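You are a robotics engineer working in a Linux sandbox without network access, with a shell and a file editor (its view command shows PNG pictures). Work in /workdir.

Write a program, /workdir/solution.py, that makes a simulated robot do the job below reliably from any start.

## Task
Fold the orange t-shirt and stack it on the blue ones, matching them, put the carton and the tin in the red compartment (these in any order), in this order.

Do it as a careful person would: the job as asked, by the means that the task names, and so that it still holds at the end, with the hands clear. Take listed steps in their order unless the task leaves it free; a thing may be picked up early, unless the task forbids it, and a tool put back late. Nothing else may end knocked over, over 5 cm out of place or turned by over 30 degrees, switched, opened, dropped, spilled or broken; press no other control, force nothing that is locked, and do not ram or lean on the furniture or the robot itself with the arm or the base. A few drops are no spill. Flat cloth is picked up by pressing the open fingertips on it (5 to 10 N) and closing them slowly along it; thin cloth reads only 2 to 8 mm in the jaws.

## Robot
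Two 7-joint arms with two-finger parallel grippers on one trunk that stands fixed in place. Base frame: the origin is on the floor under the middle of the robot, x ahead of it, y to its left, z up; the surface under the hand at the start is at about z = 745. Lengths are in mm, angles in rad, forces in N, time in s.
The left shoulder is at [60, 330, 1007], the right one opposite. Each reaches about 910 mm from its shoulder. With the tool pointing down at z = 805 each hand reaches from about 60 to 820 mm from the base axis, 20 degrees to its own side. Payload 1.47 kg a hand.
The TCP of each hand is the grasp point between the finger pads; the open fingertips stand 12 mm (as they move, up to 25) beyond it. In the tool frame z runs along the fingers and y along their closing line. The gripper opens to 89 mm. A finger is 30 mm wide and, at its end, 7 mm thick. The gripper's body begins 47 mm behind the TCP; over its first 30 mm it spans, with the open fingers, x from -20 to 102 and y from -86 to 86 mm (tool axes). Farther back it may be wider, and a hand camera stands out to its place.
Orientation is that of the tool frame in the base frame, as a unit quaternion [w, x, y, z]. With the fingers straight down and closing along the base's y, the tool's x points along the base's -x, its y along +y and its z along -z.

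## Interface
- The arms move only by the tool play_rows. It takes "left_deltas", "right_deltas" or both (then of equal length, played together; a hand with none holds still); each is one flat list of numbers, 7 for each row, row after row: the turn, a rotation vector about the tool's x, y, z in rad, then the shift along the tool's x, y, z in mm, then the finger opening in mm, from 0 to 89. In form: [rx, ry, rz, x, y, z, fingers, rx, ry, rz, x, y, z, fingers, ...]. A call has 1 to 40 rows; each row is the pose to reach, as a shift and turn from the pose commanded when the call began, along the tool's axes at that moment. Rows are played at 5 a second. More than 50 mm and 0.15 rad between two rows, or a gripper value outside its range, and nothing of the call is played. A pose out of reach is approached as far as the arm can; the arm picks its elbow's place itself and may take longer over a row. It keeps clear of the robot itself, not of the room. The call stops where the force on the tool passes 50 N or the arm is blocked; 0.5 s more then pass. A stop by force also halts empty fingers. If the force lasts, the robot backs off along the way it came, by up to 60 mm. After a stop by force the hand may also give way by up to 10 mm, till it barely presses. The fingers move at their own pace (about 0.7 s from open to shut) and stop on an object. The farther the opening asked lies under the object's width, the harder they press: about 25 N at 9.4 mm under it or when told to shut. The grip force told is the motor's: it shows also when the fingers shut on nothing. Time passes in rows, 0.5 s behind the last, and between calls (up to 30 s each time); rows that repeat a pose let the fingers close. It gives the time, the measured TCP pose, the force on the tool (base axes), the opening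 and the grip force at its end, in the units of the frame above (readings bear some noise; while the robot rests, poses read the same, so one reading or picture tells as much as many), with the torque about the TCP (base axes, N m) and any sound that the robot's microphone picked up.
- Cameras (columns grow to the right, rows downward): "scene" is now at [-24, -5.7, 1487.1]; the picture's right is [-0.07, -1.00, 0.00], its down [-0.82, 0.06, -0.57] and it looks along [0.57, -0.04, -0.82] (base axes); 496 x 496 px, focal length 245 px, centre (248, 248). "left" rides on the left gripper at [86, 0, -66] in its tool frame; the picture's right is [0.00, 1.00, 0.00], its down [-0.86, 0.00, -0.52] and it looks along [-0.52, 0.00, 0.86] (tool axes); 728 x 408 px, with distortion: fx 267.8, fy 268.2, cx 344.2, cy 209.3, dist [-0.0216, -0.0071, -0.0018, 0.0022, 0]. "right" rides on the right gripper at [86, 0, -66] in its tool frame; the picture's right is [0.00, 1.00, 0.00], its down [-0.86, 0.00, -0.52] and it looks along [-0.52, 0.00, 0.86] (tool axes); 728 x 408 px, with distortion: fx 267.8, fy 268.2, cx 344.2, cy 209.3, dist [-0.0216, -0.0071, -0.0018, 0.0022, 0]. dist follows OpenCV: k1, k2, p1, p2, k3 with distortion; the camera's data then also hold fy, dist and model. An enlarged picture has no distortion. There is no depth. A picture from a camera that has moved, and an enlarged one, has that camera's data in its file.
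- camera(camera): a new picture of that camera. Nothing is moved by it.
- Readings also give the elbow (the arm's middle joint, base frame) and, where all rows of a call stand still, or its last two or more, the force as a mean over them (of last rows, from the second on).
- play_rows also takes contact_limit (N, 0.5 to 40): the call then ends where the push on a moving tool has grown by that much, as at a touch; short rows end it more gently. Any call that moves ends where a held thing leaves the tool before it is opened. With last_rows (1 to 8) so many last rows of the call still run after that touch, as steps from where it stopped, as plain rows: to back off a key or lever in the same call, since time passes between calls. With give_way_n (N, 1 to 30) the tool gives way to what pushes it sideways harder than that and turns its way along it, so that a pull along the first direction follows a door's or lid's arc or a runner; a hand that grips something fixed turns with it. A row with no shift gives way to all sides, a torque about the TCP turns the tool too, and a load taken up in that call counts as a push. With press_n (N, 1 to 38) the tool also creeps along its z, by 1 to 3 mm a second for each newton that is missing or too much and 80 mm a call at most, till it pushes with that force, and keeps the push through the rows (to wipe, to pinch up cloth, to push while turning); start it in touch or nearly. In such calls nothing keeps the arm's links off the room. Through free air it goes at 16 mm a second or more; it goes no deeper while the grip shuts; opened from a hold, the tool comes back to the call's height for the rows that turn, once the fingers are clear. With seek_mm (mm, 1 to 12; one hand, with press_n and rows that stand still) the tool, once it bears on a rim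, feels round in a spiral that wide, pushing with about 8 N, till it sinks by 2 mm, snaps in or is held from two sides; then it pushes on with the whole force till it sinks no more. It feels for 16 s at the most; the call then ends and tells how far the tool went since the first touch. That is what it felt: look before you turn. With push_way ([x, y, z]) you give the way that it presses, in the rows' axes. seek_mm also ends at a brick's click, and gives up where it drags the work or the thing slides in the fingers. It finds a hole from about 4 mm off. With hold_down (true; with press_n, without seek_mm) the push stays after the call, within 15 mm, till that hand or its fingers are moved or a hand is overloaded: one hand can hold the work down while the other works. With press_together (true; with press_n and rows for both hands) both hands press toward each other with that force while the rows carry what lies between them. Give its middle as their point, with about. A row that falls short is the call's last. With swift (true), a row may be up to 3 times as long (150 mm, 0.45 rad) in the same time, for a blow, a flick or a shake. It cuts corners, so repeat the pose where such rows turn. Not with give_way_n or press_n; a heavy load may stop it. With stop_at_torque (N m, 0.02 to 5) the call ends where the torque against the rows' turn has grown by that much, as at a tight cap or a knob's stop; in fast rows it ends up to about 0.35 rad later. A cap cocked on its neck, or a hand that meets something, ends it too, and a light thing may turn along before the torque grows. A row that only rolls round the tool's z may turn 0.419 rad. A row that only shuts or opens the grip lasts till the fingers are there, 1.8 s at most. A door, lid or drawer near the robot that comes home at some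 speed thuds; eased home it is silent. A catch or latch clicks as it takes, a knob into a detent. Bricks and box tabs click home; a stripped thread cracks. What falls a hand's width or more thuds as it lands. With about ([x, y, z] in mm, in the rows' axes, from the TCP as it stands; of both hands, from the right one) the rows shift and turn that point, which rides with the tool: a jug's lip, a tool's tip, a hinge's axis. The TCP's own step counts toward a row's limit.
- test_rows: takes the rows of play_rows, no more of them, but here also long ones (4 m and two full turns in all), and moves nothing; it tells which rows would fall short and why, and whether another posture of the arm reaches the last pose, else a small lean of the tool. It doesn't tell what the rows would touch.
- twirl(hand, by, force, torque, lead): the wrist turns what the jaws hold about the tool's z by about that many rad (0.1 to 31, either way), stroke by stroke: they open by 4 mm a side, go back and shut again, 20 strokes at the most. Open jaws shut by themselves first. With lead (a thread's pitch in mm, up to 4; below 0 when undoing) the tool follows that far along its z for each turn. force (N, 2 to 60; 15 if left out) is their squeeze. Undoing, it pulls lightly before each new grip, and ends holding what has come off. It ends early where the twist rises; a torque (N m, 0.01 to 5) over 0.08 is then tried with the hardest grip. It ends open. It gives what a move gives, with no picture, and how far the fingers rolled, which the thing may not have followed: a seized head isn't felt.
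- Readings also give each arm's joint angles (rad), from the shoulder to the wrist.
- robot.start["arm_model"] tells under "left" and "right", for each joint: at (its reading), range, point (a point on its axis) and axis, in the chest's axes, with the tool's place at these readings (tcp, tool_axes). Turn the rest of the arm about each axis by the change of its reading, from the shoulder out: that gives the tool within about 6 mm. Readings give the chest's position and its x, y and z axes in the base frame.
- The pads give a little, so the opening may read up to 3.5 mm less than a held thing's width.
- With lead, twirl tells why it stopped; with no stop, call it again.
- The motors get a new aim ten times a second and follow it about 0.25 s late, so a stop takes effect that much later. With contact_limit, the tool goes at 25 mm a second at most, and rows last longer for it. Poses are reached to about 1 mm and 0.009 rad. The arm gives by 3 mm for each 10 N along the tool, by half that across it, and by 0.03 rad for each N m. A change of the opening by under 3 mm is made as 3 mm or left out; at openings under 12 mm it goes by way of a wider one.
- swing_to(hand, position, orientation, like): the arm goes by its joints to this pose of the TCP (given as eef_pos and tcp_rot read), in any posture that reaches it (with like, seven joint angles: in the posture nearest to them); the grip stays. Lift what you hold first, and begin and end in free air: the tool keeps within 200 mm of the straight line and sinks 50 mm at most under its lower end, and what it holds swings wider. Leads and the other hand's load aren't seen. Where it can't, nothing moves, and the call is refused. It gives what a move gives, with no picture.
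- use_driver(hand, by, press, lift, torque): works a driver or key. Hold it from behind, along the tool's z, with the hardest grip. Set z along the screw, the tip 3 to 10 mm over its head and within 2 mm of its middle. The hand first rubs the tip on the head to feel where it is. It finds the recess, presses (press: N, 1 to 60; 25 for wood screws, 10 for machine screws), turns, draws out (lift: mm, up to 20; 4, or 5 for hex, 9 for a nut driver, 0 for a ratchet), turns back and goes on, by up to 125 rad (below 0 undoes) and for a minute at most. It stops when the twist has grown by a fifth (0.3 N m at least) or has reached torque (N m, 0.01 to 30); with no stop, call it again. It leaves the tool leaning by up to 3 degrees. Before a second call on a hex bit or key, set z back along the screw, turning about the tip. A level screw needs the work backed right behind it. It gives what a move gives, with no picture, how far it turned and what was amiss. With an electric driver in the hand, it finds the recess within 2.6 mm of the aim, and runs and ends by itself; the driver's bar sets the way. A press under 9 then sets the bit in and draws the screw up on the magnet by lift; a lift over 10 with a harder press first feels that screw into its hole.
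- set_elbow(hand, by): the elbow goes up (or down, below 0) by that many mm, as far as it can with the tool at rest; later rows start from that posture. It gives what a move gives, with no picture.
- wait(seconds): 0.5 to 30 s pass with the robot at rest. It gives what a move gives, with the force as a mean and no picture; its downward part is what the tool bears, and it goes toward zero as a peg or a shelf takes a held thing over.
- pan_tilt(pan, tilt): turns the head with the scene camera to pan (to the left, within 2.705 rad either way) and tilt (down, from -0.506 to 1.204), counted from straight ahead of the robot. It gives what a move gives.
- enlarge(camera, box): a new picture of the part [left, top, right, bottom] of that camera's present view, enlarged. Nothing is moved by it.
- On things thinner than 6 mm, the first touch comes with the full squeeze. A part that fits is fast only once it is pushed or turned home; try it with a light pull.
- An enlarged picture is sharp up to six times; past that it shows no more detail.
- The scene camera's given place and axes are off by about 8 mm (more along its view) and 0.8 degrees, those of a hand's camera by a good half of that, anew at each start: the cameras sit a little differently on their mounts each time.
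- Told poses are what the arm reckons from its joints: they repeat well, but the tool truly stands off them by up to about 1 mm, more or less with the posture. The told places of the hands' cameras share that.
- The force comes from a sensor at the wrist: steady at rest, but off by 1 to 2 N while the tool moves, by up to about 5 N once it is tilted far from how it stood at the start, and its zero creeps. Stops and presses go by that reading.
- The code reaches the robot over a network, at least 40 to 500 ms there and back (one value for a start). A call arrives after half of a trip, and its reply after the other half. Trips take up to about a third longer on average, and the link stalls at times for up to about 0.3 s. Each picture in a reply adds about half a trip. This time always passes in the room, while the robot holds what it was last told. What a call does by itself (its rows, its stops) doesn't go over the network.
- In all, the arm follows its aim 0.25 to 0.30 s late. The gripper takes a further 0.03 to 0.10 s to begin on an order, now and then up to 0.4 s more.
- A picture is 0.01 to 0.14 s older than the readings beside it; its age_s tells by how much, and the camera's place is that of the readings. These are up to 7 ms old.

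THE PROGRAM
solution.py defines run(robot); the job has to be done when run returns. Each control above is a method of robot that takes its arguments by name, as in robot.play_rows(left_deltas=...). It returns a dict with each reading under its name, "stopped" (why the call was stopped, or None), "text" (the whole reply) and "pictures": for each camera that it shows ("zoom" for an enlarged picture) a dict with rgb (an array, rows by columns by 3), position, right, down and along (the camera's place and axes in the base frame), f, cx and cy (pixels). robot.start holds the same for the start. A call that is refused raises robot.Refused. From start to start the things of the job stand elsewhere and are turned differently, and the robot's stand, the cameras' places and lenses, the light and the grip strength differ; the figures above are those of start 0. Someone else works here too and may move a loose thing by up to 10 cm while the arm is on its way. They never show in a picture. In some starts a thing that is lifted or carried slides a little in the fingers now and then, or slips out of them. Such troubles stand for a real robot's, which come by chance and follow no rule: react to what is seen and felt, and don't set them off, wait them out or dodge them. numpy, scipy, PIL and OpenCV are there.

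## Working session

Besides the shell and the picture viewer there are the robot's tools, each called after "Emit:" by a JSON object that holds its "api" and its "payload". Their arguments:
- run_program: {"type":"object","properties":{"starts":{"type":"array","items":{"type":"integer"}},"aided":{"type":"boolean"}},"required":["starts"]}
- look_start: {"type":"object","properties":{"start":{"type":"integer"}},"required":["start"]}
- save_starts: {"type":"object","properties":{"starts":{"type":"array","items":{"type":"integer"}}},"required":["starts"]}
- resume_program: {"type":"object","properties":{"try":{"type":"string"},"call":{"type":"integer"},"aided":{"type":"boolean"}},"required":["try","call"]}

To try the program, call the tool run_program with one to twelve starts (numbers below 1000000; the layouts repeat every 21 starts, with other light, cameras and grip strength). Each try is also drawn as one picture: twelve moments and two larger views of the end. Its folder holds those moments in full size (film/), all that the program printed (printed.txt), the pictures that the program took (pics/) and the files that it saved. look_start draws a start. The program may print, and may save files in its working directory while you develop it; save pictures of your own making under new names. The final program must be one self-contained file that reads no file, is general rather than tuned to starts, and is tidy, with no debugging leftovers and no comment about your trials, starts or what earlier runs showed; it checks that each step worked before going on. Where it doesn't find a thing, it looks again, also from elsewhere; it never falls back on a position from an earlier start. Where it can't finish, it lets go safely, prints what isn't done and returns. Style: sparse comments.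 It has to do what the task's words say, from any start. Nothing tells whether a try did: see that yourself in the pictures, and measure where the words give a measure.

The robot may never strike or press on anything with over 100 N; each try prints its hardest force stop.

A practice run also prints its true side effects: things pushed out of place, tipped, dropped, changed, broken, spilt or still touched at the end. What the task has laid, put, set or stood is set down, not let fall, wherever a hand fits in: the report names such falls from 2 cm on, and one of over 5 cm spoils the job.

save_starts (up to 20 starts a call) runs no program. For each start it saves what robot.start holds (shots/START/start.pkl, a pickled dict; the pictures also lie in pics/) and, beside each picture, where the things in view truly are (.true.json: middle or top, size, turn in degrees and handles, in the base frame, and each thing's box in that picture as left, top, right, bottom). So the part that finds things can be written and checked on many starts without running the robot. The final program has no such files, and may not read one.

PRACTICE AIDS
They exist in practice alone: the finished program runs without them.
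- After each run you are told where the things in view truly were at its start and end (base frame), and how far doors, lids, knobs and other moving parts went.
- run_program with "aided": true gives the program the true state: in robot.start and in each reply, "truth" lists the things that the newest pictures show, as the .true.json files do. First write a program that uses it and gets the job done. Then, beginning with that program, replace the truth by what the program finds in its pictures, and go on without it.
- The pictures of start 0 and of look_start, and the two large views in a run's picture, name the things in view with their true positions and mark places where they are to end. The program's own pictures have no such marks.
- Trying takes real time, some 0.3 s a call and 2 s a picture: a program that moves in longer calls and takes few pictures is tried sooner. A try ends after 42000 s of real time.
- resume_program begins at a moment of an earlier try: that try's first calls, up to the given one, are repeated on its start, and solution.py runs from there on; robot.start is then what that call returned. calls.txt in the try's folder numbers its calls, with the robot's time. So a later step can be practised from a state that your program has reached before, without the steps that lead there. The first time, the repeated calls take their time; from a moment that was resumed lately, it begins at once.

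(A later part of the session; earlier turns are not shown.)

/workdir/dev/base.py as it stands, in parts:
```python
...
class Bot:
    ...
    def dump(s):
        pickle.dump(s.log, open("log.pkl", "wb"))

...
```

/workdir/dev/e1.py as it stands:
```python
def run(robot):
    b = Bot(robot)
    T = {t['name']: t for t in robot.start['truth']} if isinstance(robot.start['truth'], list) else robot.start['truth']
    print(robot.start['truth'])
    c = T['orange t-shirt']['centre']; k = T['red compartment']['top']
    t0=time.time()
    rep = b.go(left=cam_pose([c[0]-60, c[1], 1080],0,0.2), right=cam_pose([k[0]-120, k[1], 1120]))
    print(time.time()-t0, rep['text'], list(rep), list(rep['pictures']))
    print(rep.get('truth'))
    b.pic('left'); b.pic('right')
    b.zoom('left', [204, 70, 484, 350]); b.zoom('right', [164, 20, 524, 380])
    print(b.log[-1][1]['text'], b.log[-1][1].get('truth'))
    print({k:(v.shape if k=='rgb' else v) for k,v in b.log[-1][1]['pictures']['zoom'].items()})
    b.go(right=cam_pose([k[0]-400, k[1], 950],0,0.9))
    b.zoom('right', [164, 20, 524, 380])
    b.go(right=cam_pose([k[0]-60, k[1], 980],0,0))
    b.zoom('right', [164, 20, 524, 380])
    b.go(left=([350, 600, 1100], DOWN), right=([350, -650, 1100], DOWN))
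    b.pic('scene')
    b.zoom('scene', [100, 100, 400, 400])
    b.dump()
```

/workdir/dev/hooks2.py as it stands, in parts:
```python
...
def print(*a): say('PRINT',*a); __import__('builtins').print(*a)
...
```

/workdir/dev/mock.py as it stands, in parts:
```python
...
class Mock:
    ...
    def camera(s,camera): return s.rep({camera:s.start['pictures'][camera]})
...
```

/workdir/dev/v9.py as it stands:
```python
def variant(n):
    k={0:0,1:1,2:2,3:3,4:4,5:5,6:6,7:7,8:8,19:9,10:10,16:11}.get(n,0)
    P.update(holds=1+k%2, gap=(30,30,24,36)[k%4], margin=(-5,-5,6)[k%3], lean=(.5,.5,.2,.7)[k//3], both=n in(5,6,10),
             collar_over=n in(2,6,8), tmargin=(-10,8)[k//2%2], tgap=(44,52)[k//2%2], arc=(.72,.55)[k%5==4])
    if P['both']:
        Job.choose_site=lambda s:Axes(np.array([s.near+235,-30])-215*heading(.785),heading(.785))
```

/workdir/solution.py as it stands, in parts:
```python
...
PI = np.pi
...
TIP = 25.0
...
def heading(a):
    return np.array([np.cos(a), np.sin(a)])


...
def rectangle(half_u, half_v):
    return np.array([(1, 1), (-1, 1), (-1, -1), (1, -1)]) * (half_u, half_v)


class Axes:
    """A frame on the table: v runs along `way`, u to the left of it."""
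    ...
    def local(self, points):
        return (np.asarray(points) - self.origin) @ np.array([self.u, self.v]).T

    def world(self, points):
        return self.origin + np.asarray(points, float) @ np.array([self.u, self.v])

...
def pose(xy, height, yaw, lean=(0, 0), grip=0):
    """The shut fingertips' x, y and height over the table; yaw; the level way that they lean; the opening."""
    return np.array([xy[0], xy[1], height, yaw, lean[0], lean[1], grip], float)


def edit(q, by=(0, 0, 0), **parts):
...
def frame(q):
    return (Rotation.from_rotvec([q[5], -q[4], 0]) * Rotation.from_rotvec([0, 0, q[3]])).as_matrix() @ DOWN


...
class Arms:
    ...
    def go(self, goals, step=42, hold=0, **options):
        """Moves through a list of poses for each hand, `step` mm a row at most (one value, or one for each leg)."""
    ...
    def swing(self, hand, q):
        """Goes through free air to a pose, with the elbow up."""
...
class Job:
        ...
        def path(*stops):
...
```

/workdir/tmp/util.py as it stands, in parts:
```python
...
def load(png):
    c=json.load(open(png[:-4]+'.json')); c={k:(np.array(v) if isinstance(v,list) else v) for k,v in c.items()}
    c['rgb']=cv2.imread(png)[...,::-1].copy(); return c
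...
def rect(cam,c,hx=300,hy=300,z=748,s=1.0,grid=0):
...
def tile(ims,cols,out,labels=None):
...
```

View /workdir/tmp/m1.png

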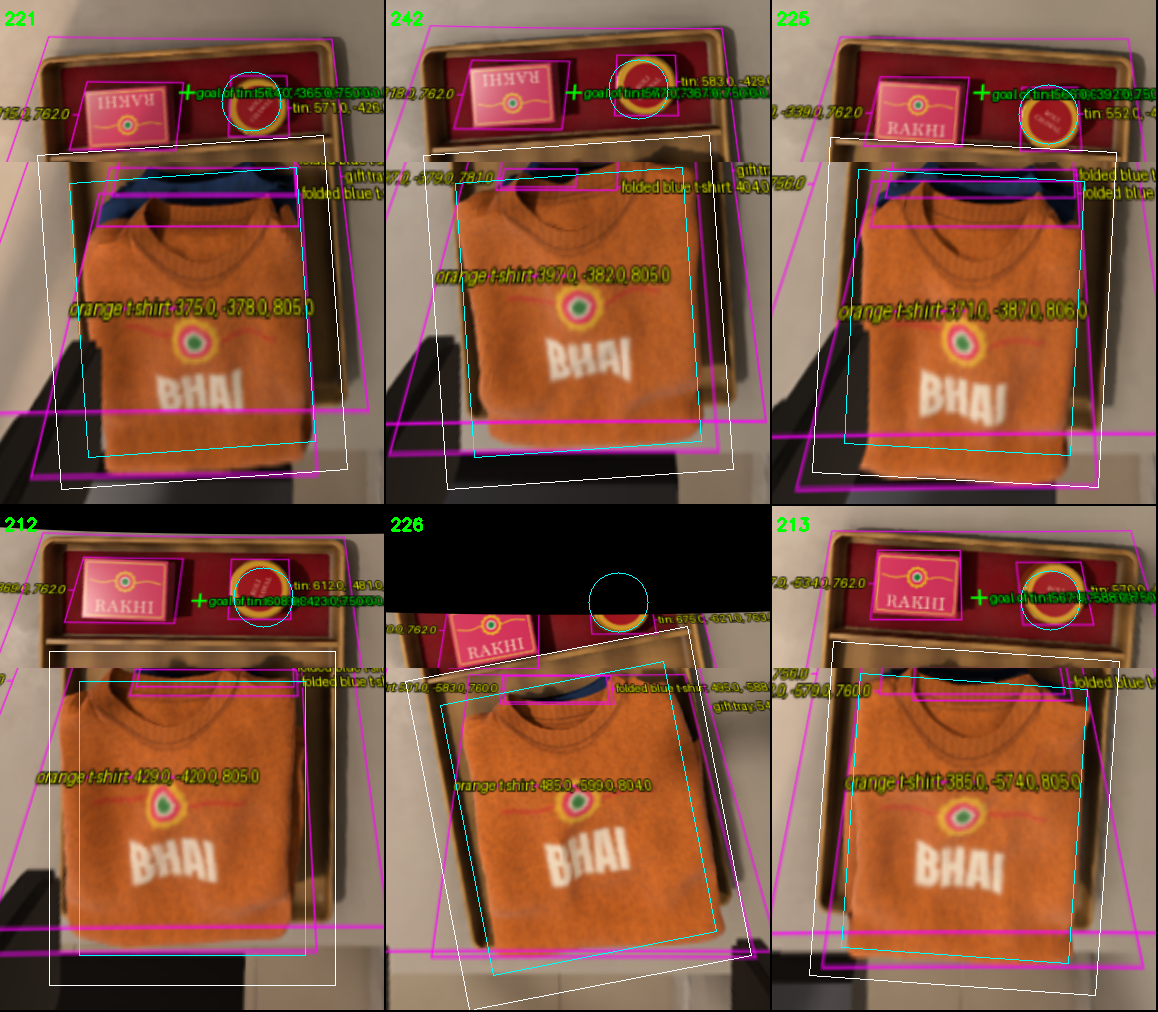

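View /workdir/tmp/m2.png

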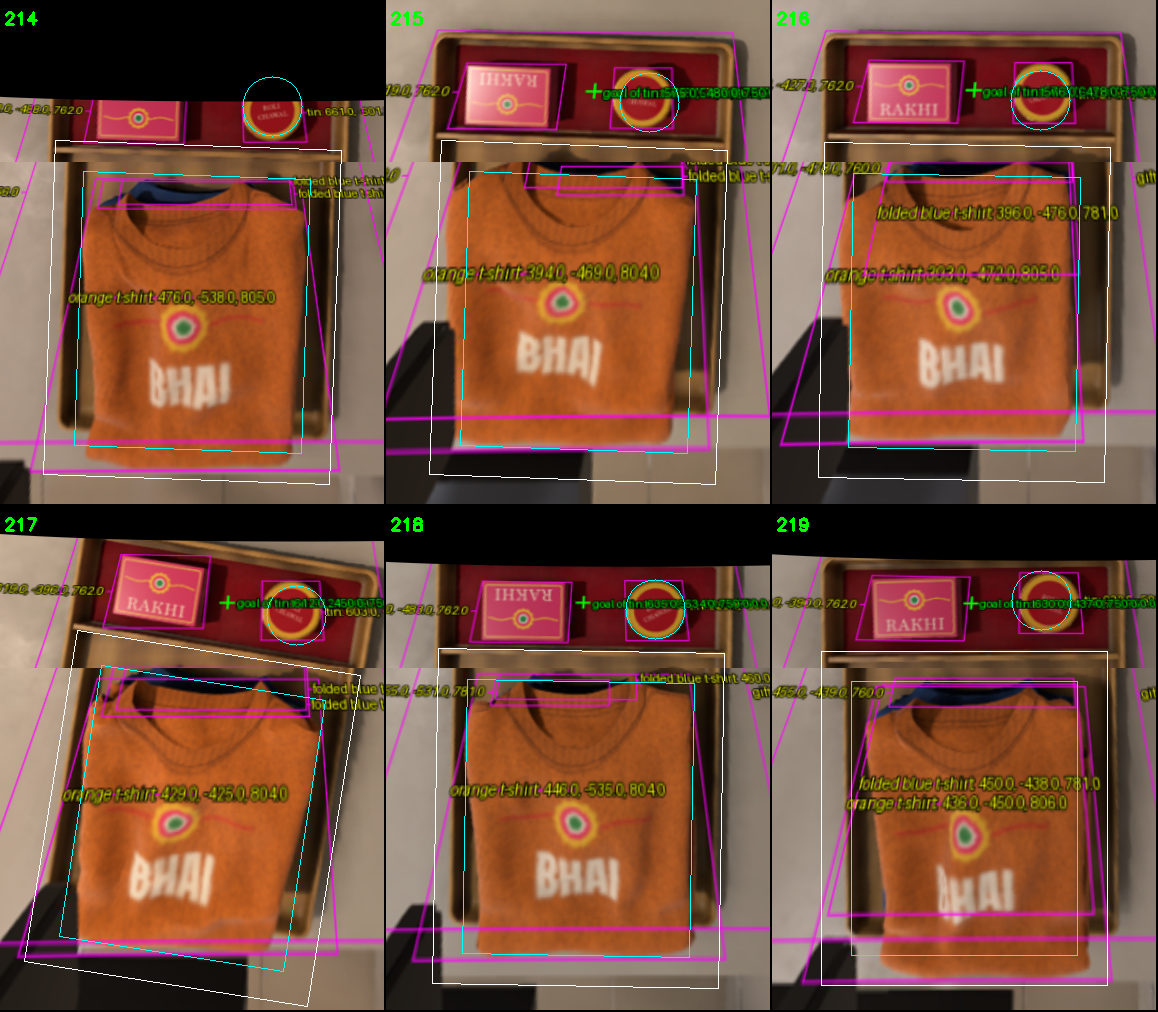

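```bash
cd /workdir && cat > dev/edges.py <<'E'

def run(robot):
    import pickle
    arms = Arms(robot)
    r = robot.camera(camera="right")
    truth = r["truth"]
    print([{k: v for k, v in t.items() if k in ("name", "middle", "size", "turn")} for t in truth if "shirt" in str(t.get("name"))] or truth)
    blue = max((t for t in truth if "blue" in str(t)), key=lambda t: t["middle"][2])
    c = np.array(blue["middle"][:2]); out = []
    for d in ((-125, 0), (0, 0), (110, 0), (0, 100), (0, -100)):
        xy, yaw = c + d, -PI / 2 if d[0] < 0 else -PI
        q = pose(xy, 230, yaw, -0.3 * heading(yaw))
        q[:2] -= (frame(q) @ (86, 0, -66 - TIP))[:2]
        arms.swing("right", q)
        arms.go({"right": edit(arms.q["right"], grip=89)}, hold=3)
        r = robot.camera(camera="right")
        out.append((d, r["pictures"]["right"], r["truth"]))
    pickle.dump(out, open("edges.pkl", "wb"))
E
cat src/*.py dev/edges.py > solution.py; for s in 221 225 219; do tail -1 runs/023_start$s/calls.txt; done; python - <<'E'
import json,glob
p=sorted(glob.glob('/workdir/shots/*/pics/*scene.true.json'))[0]; print(open(p).read()[:1200].replace('\n','').replace('  ',''))
E
sed -n 1,40p tmp/util.py
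```

```text
329 727.0 s swing_to
219 491.8 s swing_to
224 481.6 s swing_to
{"time_s": 0.0, "things": [{"name": "orange t-shirt", "centre": [657.0, 272.0, 777.0], "corners": [[564.0, 336.0, 749.0], [689.0, 148.0, 753.0], [750.0, 215.0, 747.0], [600.0, 380.0, 748.0]], "top_z": 856.0, "own_corners": [[578.0, 278.0, 746.0], [651.0, 276.0, 746.0], [693.0, 167.0, 746.0], [613.0, 356.0, 746.0]], "lies_open": 0.21, "neck": [737.0, 238.0, 750.0], "box": [134, 195, 195, 241]}, {"name": "carton", "centre": [389.0, 164.0, 757.0], "size": [70.0, 50.0, 24.0], "yaw": 0.0, "tilt": 0, "foot_top_z": [745.0, 769.0], "box": [177, 267, 195, 289]}, {"name": "red compartment", "top": [561.0, -519.0, 750.0], "size": [248.0, 80.0], "yaw": -86.0}, {"name": "tin", "centre": [281.0, 200.0, 758.0], "size": [50.0, 50.0, 26.0], "yaw": -113.0, "tilt": 0, "foot_top_z": [745.0, 771.0], "box": [162, 300, 180, 318]}]}
import sys,pickle,json,glob,numpy as np,cv2
def load(png):
    c=json.load(open(png[:-4]+'.json')); c={k:(np.array(v) if isinstance(v,list) else v) for k,v in c.items()}
    c['rgb']=cv2.imread(png)[...,::-1].copy(); return c
def proj(cam,P):
    d=np.asarray(P,float)-cam['position']; z=d@cam['along']; x=d@cam['right']/z; y=d@cam['down']/z
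    if cam.get('dist') is not None:
        k1,k2,p1,p2,k3=cam['dist']; r=x*x+y*y; s=1+r*(k1+r*(k2+r*k3)); x,y=x*s+2*p1*x*y+p2*(r+2*x*x),y*s+p1*(r+2*y*y)+2*p2*x*y
    return np.stack([cam['cx']+cam['f']*x,cam['cy']+cam.get('fy',cam['f'])*y],-1)
def rect(cam,c,hx=300,hy=300,z=748,s=1.0,grid=0):
    X,Y=np.meshgrid(c[0]+hx-np.arange(int(2*hx*s))/s,c[1]+hy-np.arange(int(2*hy*s))/s,indexing='ij')
    uv=proj(cam,np.stack([X,Y,0*X+z],-1)).astype(np.float32)
    im=cv2.remap(cam['rgb'],uv[...,0],uv[...,1],cv2.INTER_LINEAR)
    if grid:
        for x in range(-2000,2000,grid):
            r=int((c[0]+hx-x)*s); k=int((c[1]+hy-x)*s)
            if 0<=r<im.shape[0]: im[r,::3]=(0,255,255); cv2.putText(im,str(x),(0,r),0,.35,(0,0,0),1)
            if 0<=k<im.shape[1]: im[::3,k]=(0,255,255); cv2.putText(im,str(x),(k,10),0,.35,(0,0,0),1)
    return im
def tile(ims,cols,out,labels=None):
    rows=[]
    ims=[np.ascontiguousarray(i) for i in ims]
    for i,l in zip(ims,labels or []): cv2.putText(i,str(l),(4,24),0,0.55,(0,255,0),2)
    for r in range(0,len(ims),cols):
        h=max(i.shape[0] for i in ims[r:r+cols])
        rows.append(np.hstack([np.pad(i,((0,h-i.shape[0]),(0,2),(0,0))) for i in ims[r:r+cols]]))
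    W=max(r.shape[1] for r in rows)
    cv2.imwrite(out,np.vstack([np.pad(r,((0,2),(0,W-r.shape[1]),(0,0))) for r in rows])[...,::-1])
```

```bash
cd /workdir && python - <<'E'
s=open('dev/edges.py').read()
s=s.replace('''    print([{k: v for k, v in t.items() if k in ("name", "middle", "size", "turn")} for t in truth if "shirt" in str(t.get("name"))] or truth)
''','''    truth = truth["things"] if isinstance(truth, dict) else truth
    print([{k: v for k, v in t.items() if k not in ("box", "own_corners")} for t in truth if "shirt" in str(t.get("name"))])
''').replace('"middle"','"centre"')
open('dev/edges.py','w').write(s)
E
cat src/*.py dev/edges.py > solution.py; python -m py_compile solution.py; grep -n "truth" dev/v9.py dev/e1.py dev/base.py | head -5
```

```text
dev/e1.py:3:    T = {t['name']: t for t in robot.start['truth']} if isinstance(robot.start['truth'], list) else robot.start['truth']
dev/e1.py:4:    print(robot.start['truth'])
dev/e1.py:9:    print(rep.get('truth'))
dev/e1.py:12:    print(b.log[-1][1]['text'], b.log[-1][1].get('truth'))
dev/base.py:131:    T=[t for t in r.get('truth',[]) if t['name'].startswith('orange')]
```

Emit:
{"api": "resume_program", "payload": {"try": "023_start225", "call": 219, "aided": true}}

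```text
start 225: the program ran to its end; ended at 515 s after 16 calls; force stops 0; side effects: none; picture: runs/024_start225/film.png
truly, at the start (base frame, mm): orange t-shirt middle [672.0, 324.0, 777.0], its own corners (two of the hem, then the upper outer ends) [[593.0, 328.0, 746.0], [666.0, 328.0, 746.0], [711.0, 220.0, 746.0], [625.0, 406.0, 746.0]], the middle of its top edge [753.0, 293.0, 750.0], 20% lying open; carton middle [431.0, 331.0, 757.0], turned -17.0 degrees; red compartment top [562.0, -391.0, 750.0], turned -93.0 degrees; tin middle [328.0, 305.0, 758.0], turned -105.0 degrees
truly, at the end (base frame, mm): orange t-shirt middle [371.0, -387.0, 806.0], its own corners (two of the hem, then the upper outer ends) [[422.0, -394.0, 814.0], [449.0, -414.0, 804.0], [387.0, -435.0, 801.0], [429.0, -434.0, 817.0]], the middle of its top edge [474.0, -392.0, 793.0], 26% lying open; carton middle [557.0, -339.0, 762.0], turned -93.0 degrees; red compartment top [566.0, -392.0, 750.0], turned -93.0 degrees; tin middle [552.0, -451.0, 763.0], turned -121.0 degrees; folded blue t-shirt middle [387.0, -381.0, 781.0], turned -93.0 degrees; folded blue t-shirt middle [391.0, -385.0, 760.0], turned -93.0 degrees; gift tray middle [433.0, -384.0, 756.0], turned -93.0 degrees
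[{'name': 'orange t-shirt', 'centre': [371.0, -387.0, 806.0], 'corners': [[268.0, -467.0, 809.0], [467.0, -474.0, 817.0], [474.0, -295.0, 792.0], [275.0, -295.0, 811.0]], 'top_z': 826.0, 'lies_open': 0.26, 'neck': [474.0, -392.0, 793.0]}, {'name': 'folded blue t-shirt', 'centre': [387.0, -381.0, 781.0], 'size': [189.0, 229.0, 21.0], 'yaw': -93.0, 'tilt': 0, 'foot_top_z': [771.0, 792.0]}, {'name': 'folded blue t-shirt', 'centre': [391.0, -385.0, 760.0], 'size': [189.0, 229.0, 21.0], 'yaw': -93.0, 'tilt': 0, 'foot_top_z': [748.0, 772.0]}]
```

```bash
cd /workdir && cp dev/tidy_4.py solution.py && cd tmp && cat > edg.py <<'E'
import sys,pickle,numpy as np,cv2
sys.path.insert(0,'..')
import solution as S
from util import *
E=pickle.load(open(f'../runs/{sys.argv[1]}/edges.pkl','rb')); ims=[];lab=[]
T=[t for e in E for t in (e[2]['things'] if isinstance(e[2],dict) else e[2])]
b=max((t for t in T if 'blue' in t['name']),key=lambda t:t['centre'][2]); o=[t for t in T if 'orange' in t['name']][0]
ax=S.Axes(b['centre'][:2],S.heading(np.radians(b['yaw']+90))); c=ax.origin; sc=1.4
print('true corners in pile axes',ax.local(np.array(o['corners'])[:,:2]).round().tolist())
for d,cam,_ in E:
    cam={k:(np.array(v) if isinstance(v,(list,tuple)) else v) for k,v in cam.items()}
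    im=rect(cam,c,170,150,z=803,s=sc); px=lambda p:np.round(((c+(170,150))-p)[...,::-1]*sc).astype(np.int32)
    for m,col in((0,(0,255,255)),(25,(255,255,255))): cv2.polylines(im,[px(ax.world(S.rectangle(94.5+m,114.5+m)))],True,col,1)
    cv2.drawMarker(im,tuple(int(v) for v in px(cam['position'][:2])),(0,255,0))
    ims.append(im); lab.append(str(d))
tile(ims,3,'a.png',lab)
E
python edg.py 024_start225
```

```text
true corners in pile axes [[-92.0, -114.0], [-89.0, 85.0], [90.0, 82.0], [80.0, -116.0]]
```

View /workdir/tmp/a.png

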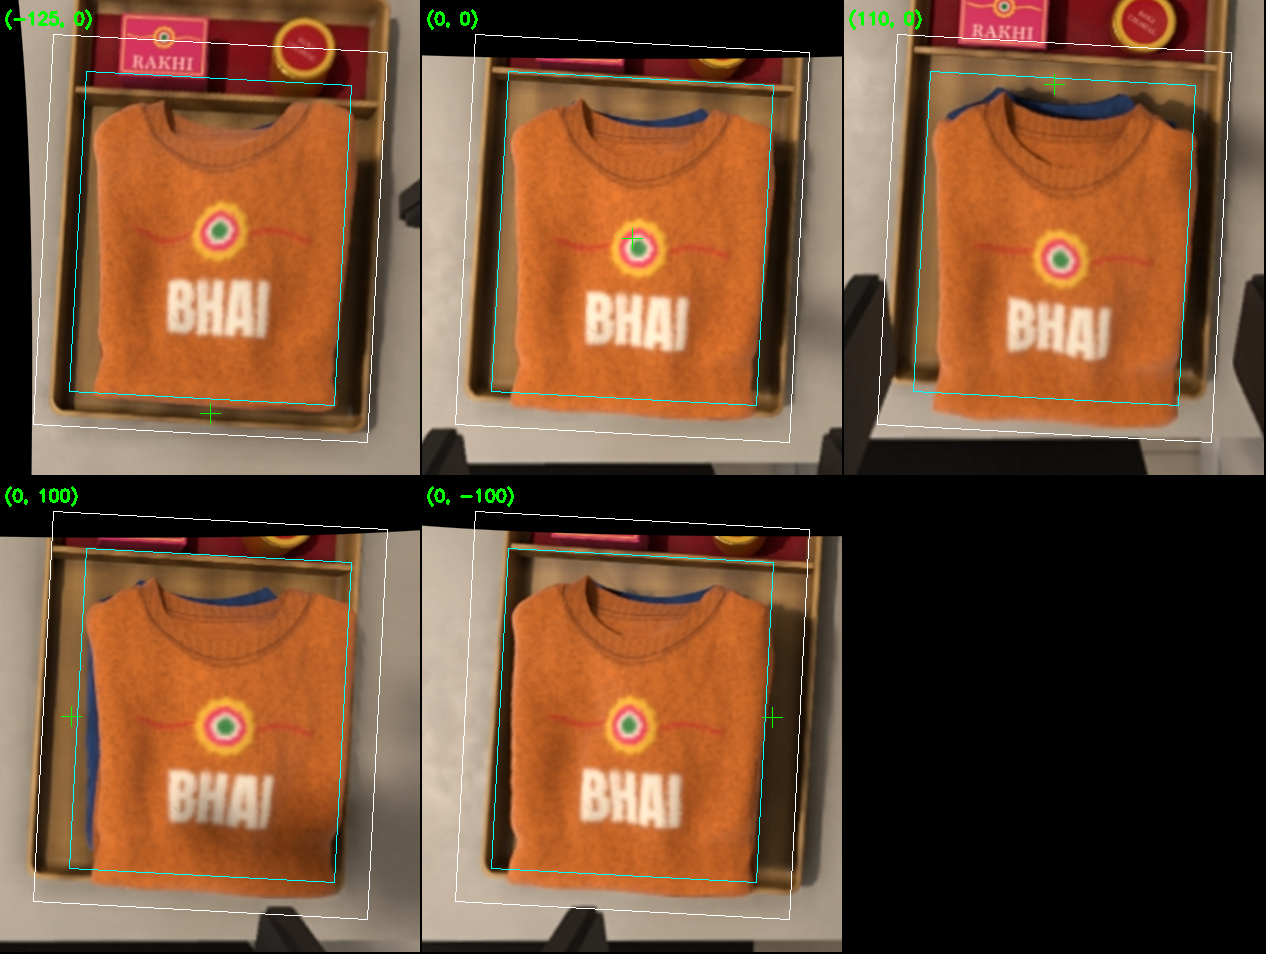

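```bash
cd /workdir && cmp solution.py runs/023_start221/solution.py && echo identical
```

```text
identical
```

Emit:
{"api": "run_program", "payload": {"starts": [231,232,220,222,223,224,227,228,229,230,234,263], "aided": false}}

```text
start 231: the program ran to its end; ended at 449 s after 221 calls; force stops 0; side effects: none; picture: runs/025_start231/film.png
truly, at the start (base frame, mm): orange t-shirt middle [657.0, 272.0, 777.0], its own corners (two of the hem, then the upper outer ends) [[578.0, 278.0, 746.0], [651.0, 276.0, 746.0], [693.0, 167.0, 746.0], [613.0, 356.0, 746.0]], the middle of its top edge [737.0, 238.0, 750.0], 21% lying open; carton middle [389.0, 164.0, 757.0], turned 0.0 degrees; red compartment top [561.0, -519.0, 750.0], turned -86.0 degrees; tin middle [281.0, 200.0, 758.0], turned -113.0 degrees
truly, at the end (base frame, mm): orange t-shirt middle [381.0, -521.0, 805.0], its own corners (two of the hem, then the upper outer ends) [[443.0, -512.0, 801.0], [465.0, -541.0, 799.0], [421.0, -474.0, 805.0], [439.0, -557.0, 809.0]], the middle of its top edge [483.0, -509.0, 793.0], 26% lying open; carton middle [559.0, -455.0, 762.0], turned -85.0 degrees; red compartment top [566.0, -512.0, 750.0], turned -86.0 degrees; tin middle [569.0, -566.0, 763.0], turned -94.0 degrees; folded blue t-shirt middle [387.0, -525.0, 781.0], turned -86.0 degrees; gift tray middle [433.0, -521.0, 756.0], turned -86.0 degrees; folded blue t-shirt middle [394.0, -522.0, 760.0], turned -86.0 degrees

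start 232: the program ran to its end; ended at 509 s after 219 calls; force stops 0; side effects: none; picture: runs/025_start232/film.png
truly, at the start (base frame, mm): orange t-shirt middle [584.0, 223.0, 777.0], its own corners (two of the hem, then the upper outer ends) [[510.0, 195.0, 746.0], [577.0, 224.0, 746.0], [660.0, 142.0, 746.0], [509.0, 280.0, 746.0]], the middle of its top edge [671.0, 226.0, 750.0], 21% lying open; carton middle [408.0, 127.0, 757.0], turned 75.0 degrees; red compartment top [576.0, -590.0, 750.0], turned -96.0 degrees; tin middle [277.0, 171.0, 758.0], turned -82.0 degrees
truly, at the end (base frame, mm): orange t-shirt middle [386.0, -578.0, 805.0], its own corners (two of the hem, then the upper outer ends) [[460.0, -575.0, 803.0], [458.0, -605.0, 799.0], [410.0, -553.0, 801.0], [444.0, -629.0, 807.0]], the middle of its top edge [493.0, -588.0, 793.0], 25% lying open; carton middle [591.0, -540.0, 762.0], turned 86.0 degrees; red compartment top [578.0, -590.0, 750.0], turned -95.0 degrees; tin middle [578.0, -652.0, 763.0], turned -85.0 degrees; folded blue t-shirt middle [398.0, -574.0, 781.0], turned -95.0 degrees; gift tray middle [444.0, -578.0, 756.0], turned -95.0 degrees; folded blue t-shirt middle [403.0, -580.0, 760.0], turned -95.0 degrees

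start 220: the program ran to its end; ended at 993 s after 423 calls; force stops 0; side effects: none; picture: runs/025_start220/film.png
truly, at the start (base frame, mm): orange t-shirt middle [668.0, 290.0, 777.0], its own corners (two of the hem, then the upper outer ends) [[592.0, 314.0, 746.0], [663.0, 295.0, 746.0], [679.0, 180.0, 746.0], [644.0, 381.0, 746.0]], the middle of its top edge [739.0, 239.0, 750.0], 21% lying open; carton middle [408.0, 244.0, 757.0], turned -95.0 degrees; red compartment top [557.0, -475.0, 750.0], turned -90.0 degrees; tin middle [325.0, 260.0, 758.0], turned -56.0 degrees; folded blue t-shirt middle [377.0, -475.0, 781.0], turned -90.0 degrees; folded blue t-shirt middle [383.0, -476.0, 760.0], turned -90.0 degrees; gift tray middle [423.0, -475.0, 756.0], turned -90.0 degrees
truly, at the end (base frame, mm): orange t-shirt middle [378.0, -489.0, 805.0], its own corners (two of the hem, then the upper outer ends) [[491.0, -441.0, 804.0], [473.0, -514.0, 803.0], [401.0, -463.0, 804.0], [435.0, -528.0, 807.0]], the middle of its top edge [479.0, -505.0, 808.0], 25% lying open; carton middle [560.0, -430.0, 762.0], turned -90.0 degrees; red compartment top [562.0, -478.0, 750.0], turned -90.0 degrees; tin middle [561.0, -542.0, 763.0], turned -45.0 degrees; folded blue t-shirt middle [383.0, -478.0, 781.0], turned -90.0 degrees; gift tray middle [428.0, -479.0, 756.0], turned -90.0 degrees; folded blue t-shirt middle [388.0, -480.0, 760.0], turned -90.0 degrees
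The t-shirt does not match the pile closely.
Starting over with the t-shirt: the t-shirt lies too near the tray

start 222: the program ran to its end; ended at 726 s after 322 calls; force stops 0; side effects: none; picture: runs/025_start222/film.png
truly, at the start (base frame, mm): orange t-shirt middle [691.0, 278.0, 777.0], its own corners (two of the hem, then the upper outer ends) [[613.0, 298.0, 746.0], [685.0, 284.0, 746.0], [708.0, 169.0, 746.0], [661.0, 368.0, 746.0]], the middle of its top edge [764.0, 232.0, 750.0], 20% lying open; carton middle [375.0, 287.0, 757.0], turned 76.0 degrees; red compartment top [577.0, -465.0, 750.0], turned -85.0 degrees; tin middle [285.0, 275.0, 758.0], turned -125.0 degrees
truly, at the end (base frame, mm): orange t-shirt middle [388.0, -476.0, 804.0], its own corners (two of the hem, then the upper outer ends) [[472.0, -429.0, 797.0], [476.0, -505.0, 806.0], [415.0, -454.0, 797.0], [445.0, -523.0, 810.0]], the middle of its top edge [503.0, -479.0, 793.0], 28% lying open; carton middle [563.0, -406.0, 762.0], turned 95.0 degrees; red compartment top [579.0, -461.0, 750.0], turned -85.0 degrees; tin middle [575.0, -517.0, 763.0], turned -128.0 degrees; folded blue t-shirt middle [400.0, -477.0, 781.0], turned -85.0 degrees; gift tray middle [446.0, -473.0, 756.0], turned -85.0 degrees; folded blue t-shirt middle [407.0, -474.0, 760.0], turned -85.0 degrees
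Starting over with the t-shirt: the second side is not folded neatly

start 223: the program ran to its end; ended at 502 s after 224 calls; force stops 0; side effects: none; picture: runs/025_start223/film.png
truly, at the start (base frame, mm): orange t-shirt middle [665.0, 196.0, 777.0], its own corners (two of the hem, then the upper outer ends) [[587.0, 180.0, 746.0], [658.0, 198.0, 746.0], [727.0, 105.0, 746.0], [599.0, 265.0, 746.0]], the middle of its top edge [751.0, 185.0, 750.0], 20% lying open; carton middle [388.0, 197.0, 757.0], turned -138.0 degrees; red compartment top [577.0, -470.0, 750.0], turned -89.0 degrees; tin middle [298.0, 256.0, 758.0], turned -98.0 degrees
truly, at the end (base frame, mm): orange t-shirt middle [395.0, -471.0, 805.0], its own corners (two of the hem, then the upper outer ends) [[464.0, -442.0, 802.0], [482.0, -515.0, 798.0], [416.0, -499.0, 801.0], [454.0, -511.0, 810.0]], the middle of its top edge [502.0, -466.0, 797.0], 27% lying open; carton middle [575.0, -414.0, 762.0], turned -89.0 degrees; red compartment top [581.0, -468.0, 750.0], turned -89.0 degrees; tin middle [578.0, -526.0, 763.0], turned -61.0 degrees; folded blue t-shirt middle [401.0, -469.0, 781.0], turned -89.0 degrees; gift tray middle [447.0, -469.0, 756.0], turned -89.0 degrees; folded blue t-shirt middle [407.0, -470.0, 760.0], turned -89.0 degrees

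start 224: the program ran to its end; ended at 687 s after 285 calls; force stops 0; side effects: none; picture: runs/025_start224/film.png
truly, at the start (base frame, mm): orange t-shirt middle [713.0, 245.0, 777.0], its own corners (two of the hem, then the upper outer ends) [[633.0, 248.0, 746.0], [707.0, 249.0, 746.0], [753.0, 142.0, 746.0], [665.0, 327.0, 746.0]], the middle of its top edge [794.0, 214.0, 750.0], 20% lying open; carton middle [460.0, 168.0, 757.0], turned 36.0 degrees; red compartment top [614.0, -529.0, 750.0], turned -89.0 degrees; tin middle [350.0, 233.0, 758.0], turned -106.0 degrees
truly, at the end (base frame, mm): orange t-shirt middle [448.0, -541.0, 804.0], its own corners (two of the hem, then the upper outer ends) [[518.0, -534.0, 809.0], [538.0, -602.0, 802.0], [506.0, -522.0, 806.0], [500.0, -590.0, 805.0]], the middle of its top edge [547.0, -538.0, 793.0], 27% lying open; carton middle [460.0, 168.0, 757.0], turned 36.0 degrees; red compartment top [639.0, -538.0, 750.0], turned -92.0 degrees; tin middle [624.0, -490.0, 763.0], turned -65.0 degrees; folded blue t-shirt middle [456.0, -531.0, 781.0], turned -92.0 degrees; gift tray middle [505.0, -533.0, 756.0], turned -92.0 degrees; folded blue t-shirt middle [461.0, -534.0, 760.0], turned -92.0 degrees
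Stopped: the tin does not get into the red compartment. Not done: putting the tin away, putting the carton away.

start 227: the program ran to its end; ended at 426 s after 221 calls; force stops 0; side effects: none; picture: runs/025_start227/film.png
truly, at the start (base frame, mm): orange t-shirt middle [697.0, 306.0, 777.0], its own corners (two of the hem, then the upper outer ends) [[618.0, 318.0, 746.0], [691.0, 310.0, 746.0], [724.0, 198.0, 746.0], [660.0, 393.0, 746.0]], the middle of its top edge [774.0, 266.0, 750.0], 20% lying open; carton middle [509.0, 294.0, 757.0], turned 113.0 degrees; red compartment top [657.0, -475.0, 750.0], turned -90.0 degrees; tin middle [363.0, 240.0, 758.0], turned -91.0 degrees; folded blue t-shirt middle [477.0, -475.0, 781.0], turned -90.0 degrees; folded blue t-shirt middle [483.0, -476.0, 760.0], turned -90.0 degrees; gift tray middle [523.0, -475.0, 756.0], turned -90.0 degrees
truly, at the end (base frame, mm): orange t-shirt middle [472.0, -486.0, 805.0], its own corners (two of the hem, then the upper outer ends) [[538.0, -465.0, 801.0], [537.0, -502.0, 800.0], [489.0, -536.0, 800.0], [544.0, -515.0, 815.0]], the middle of its top edge [579.0, -491.0, 793.0], 27% lying open; carton middle [658.0, -430.0, 762.0], turned 91.0 degrees; red compartment top [658.0, -478.0, 750.0], turned -89.0 degrees; tin middle [660.0, -543.0, 763.0], turned -93.0 degrees; folded blue t-shirt middle [478.0, -481.0, 781.0], turned -89.0 degrees; folded blue t-shirt middle [485.0, -481.0, 760.0], turned -89.0 degrees; gift tray middle [524.0, -480.0, 756.0], turned -89.0 degrees

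start 228: the program ran to its end; ended at 498 s after 217 calls; force stops 0; side effects: none; picture: runs/025_start228/film.png
truly, at the start (base frame, mm): orange t-shirt middle [700.0, 228.0, 777.0], its own corners (two of the hem, then the upper outer ends) [[622.0, 243.0, 746.0], [694.0, 233.0, 746.0], [724.0, 120.0, 746.0], [665.0, 316.0, 746.0]], the middle of its top edge [776.0, 186.0, 750.0], 21% lying open; carton middle [465.0, 156.0, 757.0], turned -142.0 degrees; red compartment top [623.0, -516.0, 750.0], turned -87.0 degrees; tin middle [339.0, 188.0, 758.0], turned -102.0 degrees
truly, at the end (base frame, mm): orange t-shirt middle [440.0, -531.0, 805.0], its own corners (two of the hem, then the upper outer ends) [[514.0, -509.0, 807.0], [529.0, -569.0, 799.0], [449.0, -554.0, 800.0], [500.0, -560.0, 815.0]], the middle of its top edge [544.0, -523.0, 794.0], 28% lying open; carton middle [607.0, -461.0, 762.0], turned -86.0 degrees; red compartment top [624.0, -514.0, 750.0], turned -86.0 degrees; tin middle [618.0, -572.0, 763.0], turned -130.0 degrees; folded blue t-shirt middle [444.0, -525.0, 781.0], turned -86.0 degrees; gift tray middle [490.0, -523.0, 756.0], turned -86.0 degrees; folded blue t-shirt middle [451.0, -523.0, 760.0], turned -86.0 degrees

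start 229: the program ran to its end; ended at 900 s after 350 calls; force stops 0; side effects: none; picture: runs/025_start229/film.png
truly, at the start (base frame, mm): orange t-shirt middle [733.0, 57.0, 777.0], its own corners (two of the hem, then the upper outer ends) [[659.0, 87.0, 746.0], [728.0, 63.0, 746.0], [736.0, -53.0, 746.0], [715.0, 151.0, 746.0]], the middle of its top edge [799.0, 2.0, 750.0], 21% lying open; carton middle [431.0, 101.0, 757.0], turned 16.0 degrees; red compartment top [634.0, -632.0, 750.0], turned -92.0 degrees; tin middle [340.0, 67.0, 758.0], turned -93.0 degrees
truly, at the end (base frame, mm): orange t-shirt middle [445.0, -632.0, 805.0], its own corners (two of the hem, then the upper outer ends) [[508.0, -625.0, 799.0], [522.0, -662.0, 800.0], [476.0, -608.0, 800.0], [497.0, -678.0, 805.0]], the middle of its top edge [551.0, -624.0, 793.0], 25% lying open; carton middle [626.0, -578.0, 762.0], turned 89.0 degrees; red compartment top [634.0, -632.0, 750.0], turned -91.0 degrees; tin middle [628.0, -690.0, 763.0], turned -117.0 degrees; folded blue t-shirt middle [454.0, -628.0, 781.0], turned -91.0 degrees; gift tray middle [500.0, -629.0, 756.0], turned -91.0 degrees; folded blue t-shirt middle [458.0, -630.0, 760.0], turned -91.0 degrees
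Starting over with the t-shirt: the cloth could not be pinched up

start 230: the program ran to its end; ended at 500 s after 226 calls; force stops 0; side effects: none; picture: runs/025_start230/film.png
truly, at the start (base frame, mm): orange t-shirt middle [746.0, 221.0, 777.0], its own corners (two of the hem, then the upper outer ends) [[667.0, 218.0, 746.0], [739.0, 225.0, 746.0], [795.0, 122.0, 746.0], [692.0, 299.0, 746.0]], the middle of its top edge [830.0, 198.0, 750.0], 21% lying open; carton middle [486.0, 191.0, 757.0], turned -122.0 degrees; red compartment top [607.0, -525.0, 750.0], turned -90.0 degrees; tin middle [326.0, 217.0, 758.0], turned -65.0 degrees
truly, at the end (base frame, mm): orange t-shirt middle [420.0, -519.0, 806.0], its own corners (two of the hem, then the upper outer ends) [[466.0, -522.0, 807.0], [494.0, -545.0, 800.0], [423.0, -566.0, 800.0], [477.0, -564.0, 814.0]], the middle of its top edge [530.0, -513.0, 793.0], 27% lying open; carton middle [604.0, -465.0, 762.0], turned -91.0 degrees; red compartment top [609.0, -521.0, 750.0], turned -91.0 degrees; tin middle [601.0, -578.0, 763.0], turned -65.0 degrees; folded blue t-shirt middle [429.0, -518.0, 781.0], turned -91.0 degrees; gift tray middle [475.0, -519.0, 756.0], turned -91.0 degrees; folded blue t-shirt middle [434.0, -520.0, 760.0], turned -91.0 degrees

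start 234: the program ran to its end; ended at 1968 s after 752 calls; force stops 0; side effects: none; picture: runs/025_start234/film.png
truly, at the start (base frame, mm): orange t-shirt middle [693.0, 149.0, 777.0], its own corners (two of the hem, then the upper outer ends) [[618.0, 124.0, 746.0], [686.0, 151.0, 746.0], [767.0, 67.0, 746.0], [620.0, 209.0, 746.0]], the middle of its top edge [780.0, 150.0, 750.0], 20% lying open; carton middle [381.0, 123.0, 757.0], turned -125.0 degrees; red compartment top [566.0, -589.0, 750.0], turned -94.0 degrees; tin middle [294.0, 145.0, 758.0], turned -98.0 degrees
truly, at the end (base frame, mm): orange t-shirt middle [385.0, -566.0, 804.0], its own corners (two of the hem, then the upper outer ends) [[467.0, -563.0, 804.0], [463.0, -601.0, 803.0], [395.0, -589.0, 800.0], [437.0, -615.0, 813.0]], the middle of its top edge [487.0, -570.0, 794.0], 27% lying open; carton middle [381.0, 123.0, 757.0], turned -125.0 degrees; red compartment top [570.0, -584.0, 750.0], turned -94.0 degrees; tin middle [296.0, 154.0, 769.0], turned -173.0 degrees; folded blue t-shirt middle [390.0, -569.0, 781.0], turned -94.0 degrees; gift tray middle [436.0, -574.0, 756.0], turned -94.0 degrees; folded blue t-shirt middle [395.0, -574.0, 760.0], turned -94.0 degrees
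The t-shirt does not match the pile closely.
Starting over with the t-shirt: the t-shirt does not lie flat
Starting over with the t-shirt: the t-shirt lies too near the tray
The t-shirt does not match the pile closely.
Starting over with the t-shirt: the cloth could not be pinched up
Starting over with the t-shirt: the second side is not folded neatly
Stopped: the tin is not in sight. Not done: putting the tin away, putting the carton away.

start 263: the program ran to its end; ended at 470 s after 231 calls; force stops 0; side effects: none; picture: runs/025_start263/film.png
truly, at the start (base frame, mm): orange t-shirt middle [628.0, 411.0, 777.0], its own corners (two of the hem, then the upper outer ends) [[551.0, 431.0, 746.0], [622.0, 416.0, 746.0], [645.0, 302.0, 746.0], [599.0, 501.0, 746.0]], the middle of its top edge [701.0, 364.0, 750.0], 20% lying open; carton middle [382.0, 339.0, 757.0], turned 6.0 degrees; red compartment top [573.0, -365.0, 750.0], turned -86.0 degrees; tin middle [295.0, 352.0, 758.0], turned -58.0 degrees
truly, at the end (base frame, mm): orange t-shirt middle [387.0, -386.0, 804.0], its own corners (two of the hem, then the upper outer ends) [[467.0, -362.0, 805.0], [480.0, -435.0, 799.0], [404.0, -368.0, 808.0], [439.0, -429.0, 815.0]], the middle of its top edge [492.0, -377.0, 793.0], 27% lying open; carton middle [567.0, -317.0, 762.0], turned 93.0 degrees; red compartment top [576.0, -367.0, 750.0], turned -87.0 degrees; tin middle [575.0, -429.0, 763.0], turned -127.0 degrees; folded blue t-shirt middle [396.0, -377.0, 781.0], turned -87.0 degrees; gift tray middle [442.0, -375.0, 756.0], turned -87.0 degrees; folded blue t-shirt middle [403.0, -376.0, 760.0], turned -87.0 degrees
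```

```bash
cd /workdir && ls runs/025_start224/pics | wc -l && ls runs/025_start224/pics | tail -90 | tr '\n' ' ' | sed 's/[0-9]*_[a-z]*\.json//g'; echo; sed -n '165,285p' runs/025_start224/calls.txt | awk '{printf "%s:%s:%s ", $1,$2,substr($4,1,4)}'; echo; cat tmp/seq.py
```

```text
128
 125_zoom.png  128_zoom.png  130_zoom.png  144_zoom.png  153_zoom.png  157_zoom.png  159_zoom.png  162_zoom.png  164_zoom.png  174_zoom.png  177_zoom.png  181_zoom.png  183_zoom.png  191_zoom.png  194_zoom.png  197_zoom.png  200_zoom.png  209_zoom.png  212_zoom.png  216_zoom.png  219_zoom.png  227_zoom.png  230_zoom.png  233_zoom.png  236_zoom.png  244_zoom.png  247_zoom.png  250_zoom.png  253_zoom.png  261_zoom.png  264_zoom.png  267_zoom.png  270_zoom.png  278_zoom.png  281_zoom.png  284_zoom.png  287_zoom.png  295_zoom.png  298_zoom.png  301_zoom.png  304_zoom.png  312_zoom.png  315_zoom.png  318_zoom.png  321_zoom.png 
165:433.7:play 166:437.9:play 167:439.1:play 168:441.7:play 169:444.5:play 170:447.4:swin 171:447.8:enla 172:449.8:swin 173:451.8:play 174:452.3:enla 175:455.1:swin 176:457.7:play 177:458.1:enla 178:461.1:swin 179:462.9:play 180:463.3:enla 181:467.1:swin 182:468.7:play 183:473.5:play 184:476.1:play 185:479.1:play 186:481.8:swin 187:482.3:enla 188:484.2:swin 189:486.2:play 190:486.7:enla 191:488.9:swin 192:490.6:play 193:491.3:enla 194:493.5:swin 195:495.3:play 196:495.8:enla 197:498.8:swin 198:500.5:play 199:505.4:play 200:508.0:play 201:511.0:play 202:513.7:swin 203:514.2:enla 204:516.1:swin 205:518.3:play 206:518.8:enla 207:521.0:swin 208:522.8:play 209:523.2:enla 210:525.4:swin 211:527.3:play 212:527.7:enla 213:530.8:swin 214:532.6:play 215:537.5:play 216:540.1:play 217:542.9:play 218:545.6:swin 219:546.1:enla 220:548.0:swin 221:550.0:play 222:550.5:enla 223:552.5:swin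 224:554.3:play 225:554.8:enla 226:557.1:swin 227:559.0:play 228:559.5:enla 229:562.6:swin 230:564.2:play 231:569.0:play 232:571.6:play 233:574.4:play 234:577.1:swin 235:577.6:enla 236:579.5:swin 237:581.4:play 238:581.9:enla 239:583.9:swin 240:585.7:play 241:586.2:enla 242:589.3:swin 243:591.9:play 244:592.3:enla 245:595.4:swin 246:597.0:play 247:601.8:play 248:604.5:play 249:607.3:play 250:610.0:swin 251:610.6:enla 252:612.5:swin 253:614.5:play 254:615.0:enla 255:617.0:swin 256:618.8:play 257:619.3:enla 258:622.3:swin 259:624.9:play 260:625.4:enla 261:628.4:swin 262:630.0:play 263:634.8:play 264:637.6:play 265:641.4:play 266:644.2:swin 267:644.8:enla 268:646.7:swin 269:649.1:play 270:649.6:enla 271:652.5:swin 272:655.0:play 273:655.5:enla 274:658.5:swin 275:661.1:play 276:661.7:enla 277:664.7:swin 278:666.4:play 279:671.2:play 280:673.8:play 281:676.8:play 282:679.5:play 283:682.3:play 284:684.0:swin 285:686.8:swin 
# scene zooms of a tidy run, redrawn from above, between two calls
import sys,glob,cv2,numpy as np
from util import *
run,a,b,cols,sc=sys.argv[1],int(sys.argv[2]),int(sys.argv[3]),int(sys.argv[4]),float(sys.argv[5])
ims=[];lab=[];last=-9
for p in sorted(glob.glob(f'../runs/{run}/pics/*_zoom.png')):
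    n=int(p.split('/')[-1][:3])
    if not a<=n<=b or n==last+1: continue
    c=load(p)
    if c['position'][2]<1400 and len(sys.argv)<8: continue
    im=rect(c,(560,-170),320,420,s=sc,z=748 if c['position'][2]>1400 else 806)
    r,g,bl=np.moveaxis(im.astype(float)+1,2,0)
    m=(bl/r<.42)&(g/r>.35)&(g/r<.62)&(r>70)
    if m.sum()<15000*sc*sc: continue
    ims.append(np.clip(im*(200/np.percentile(im,95)),0,255).astype(np.uint8)); lab.append(n); last=n
print(len(ims),lab); tile(ims,cols,sys.argv[6],lab)
```

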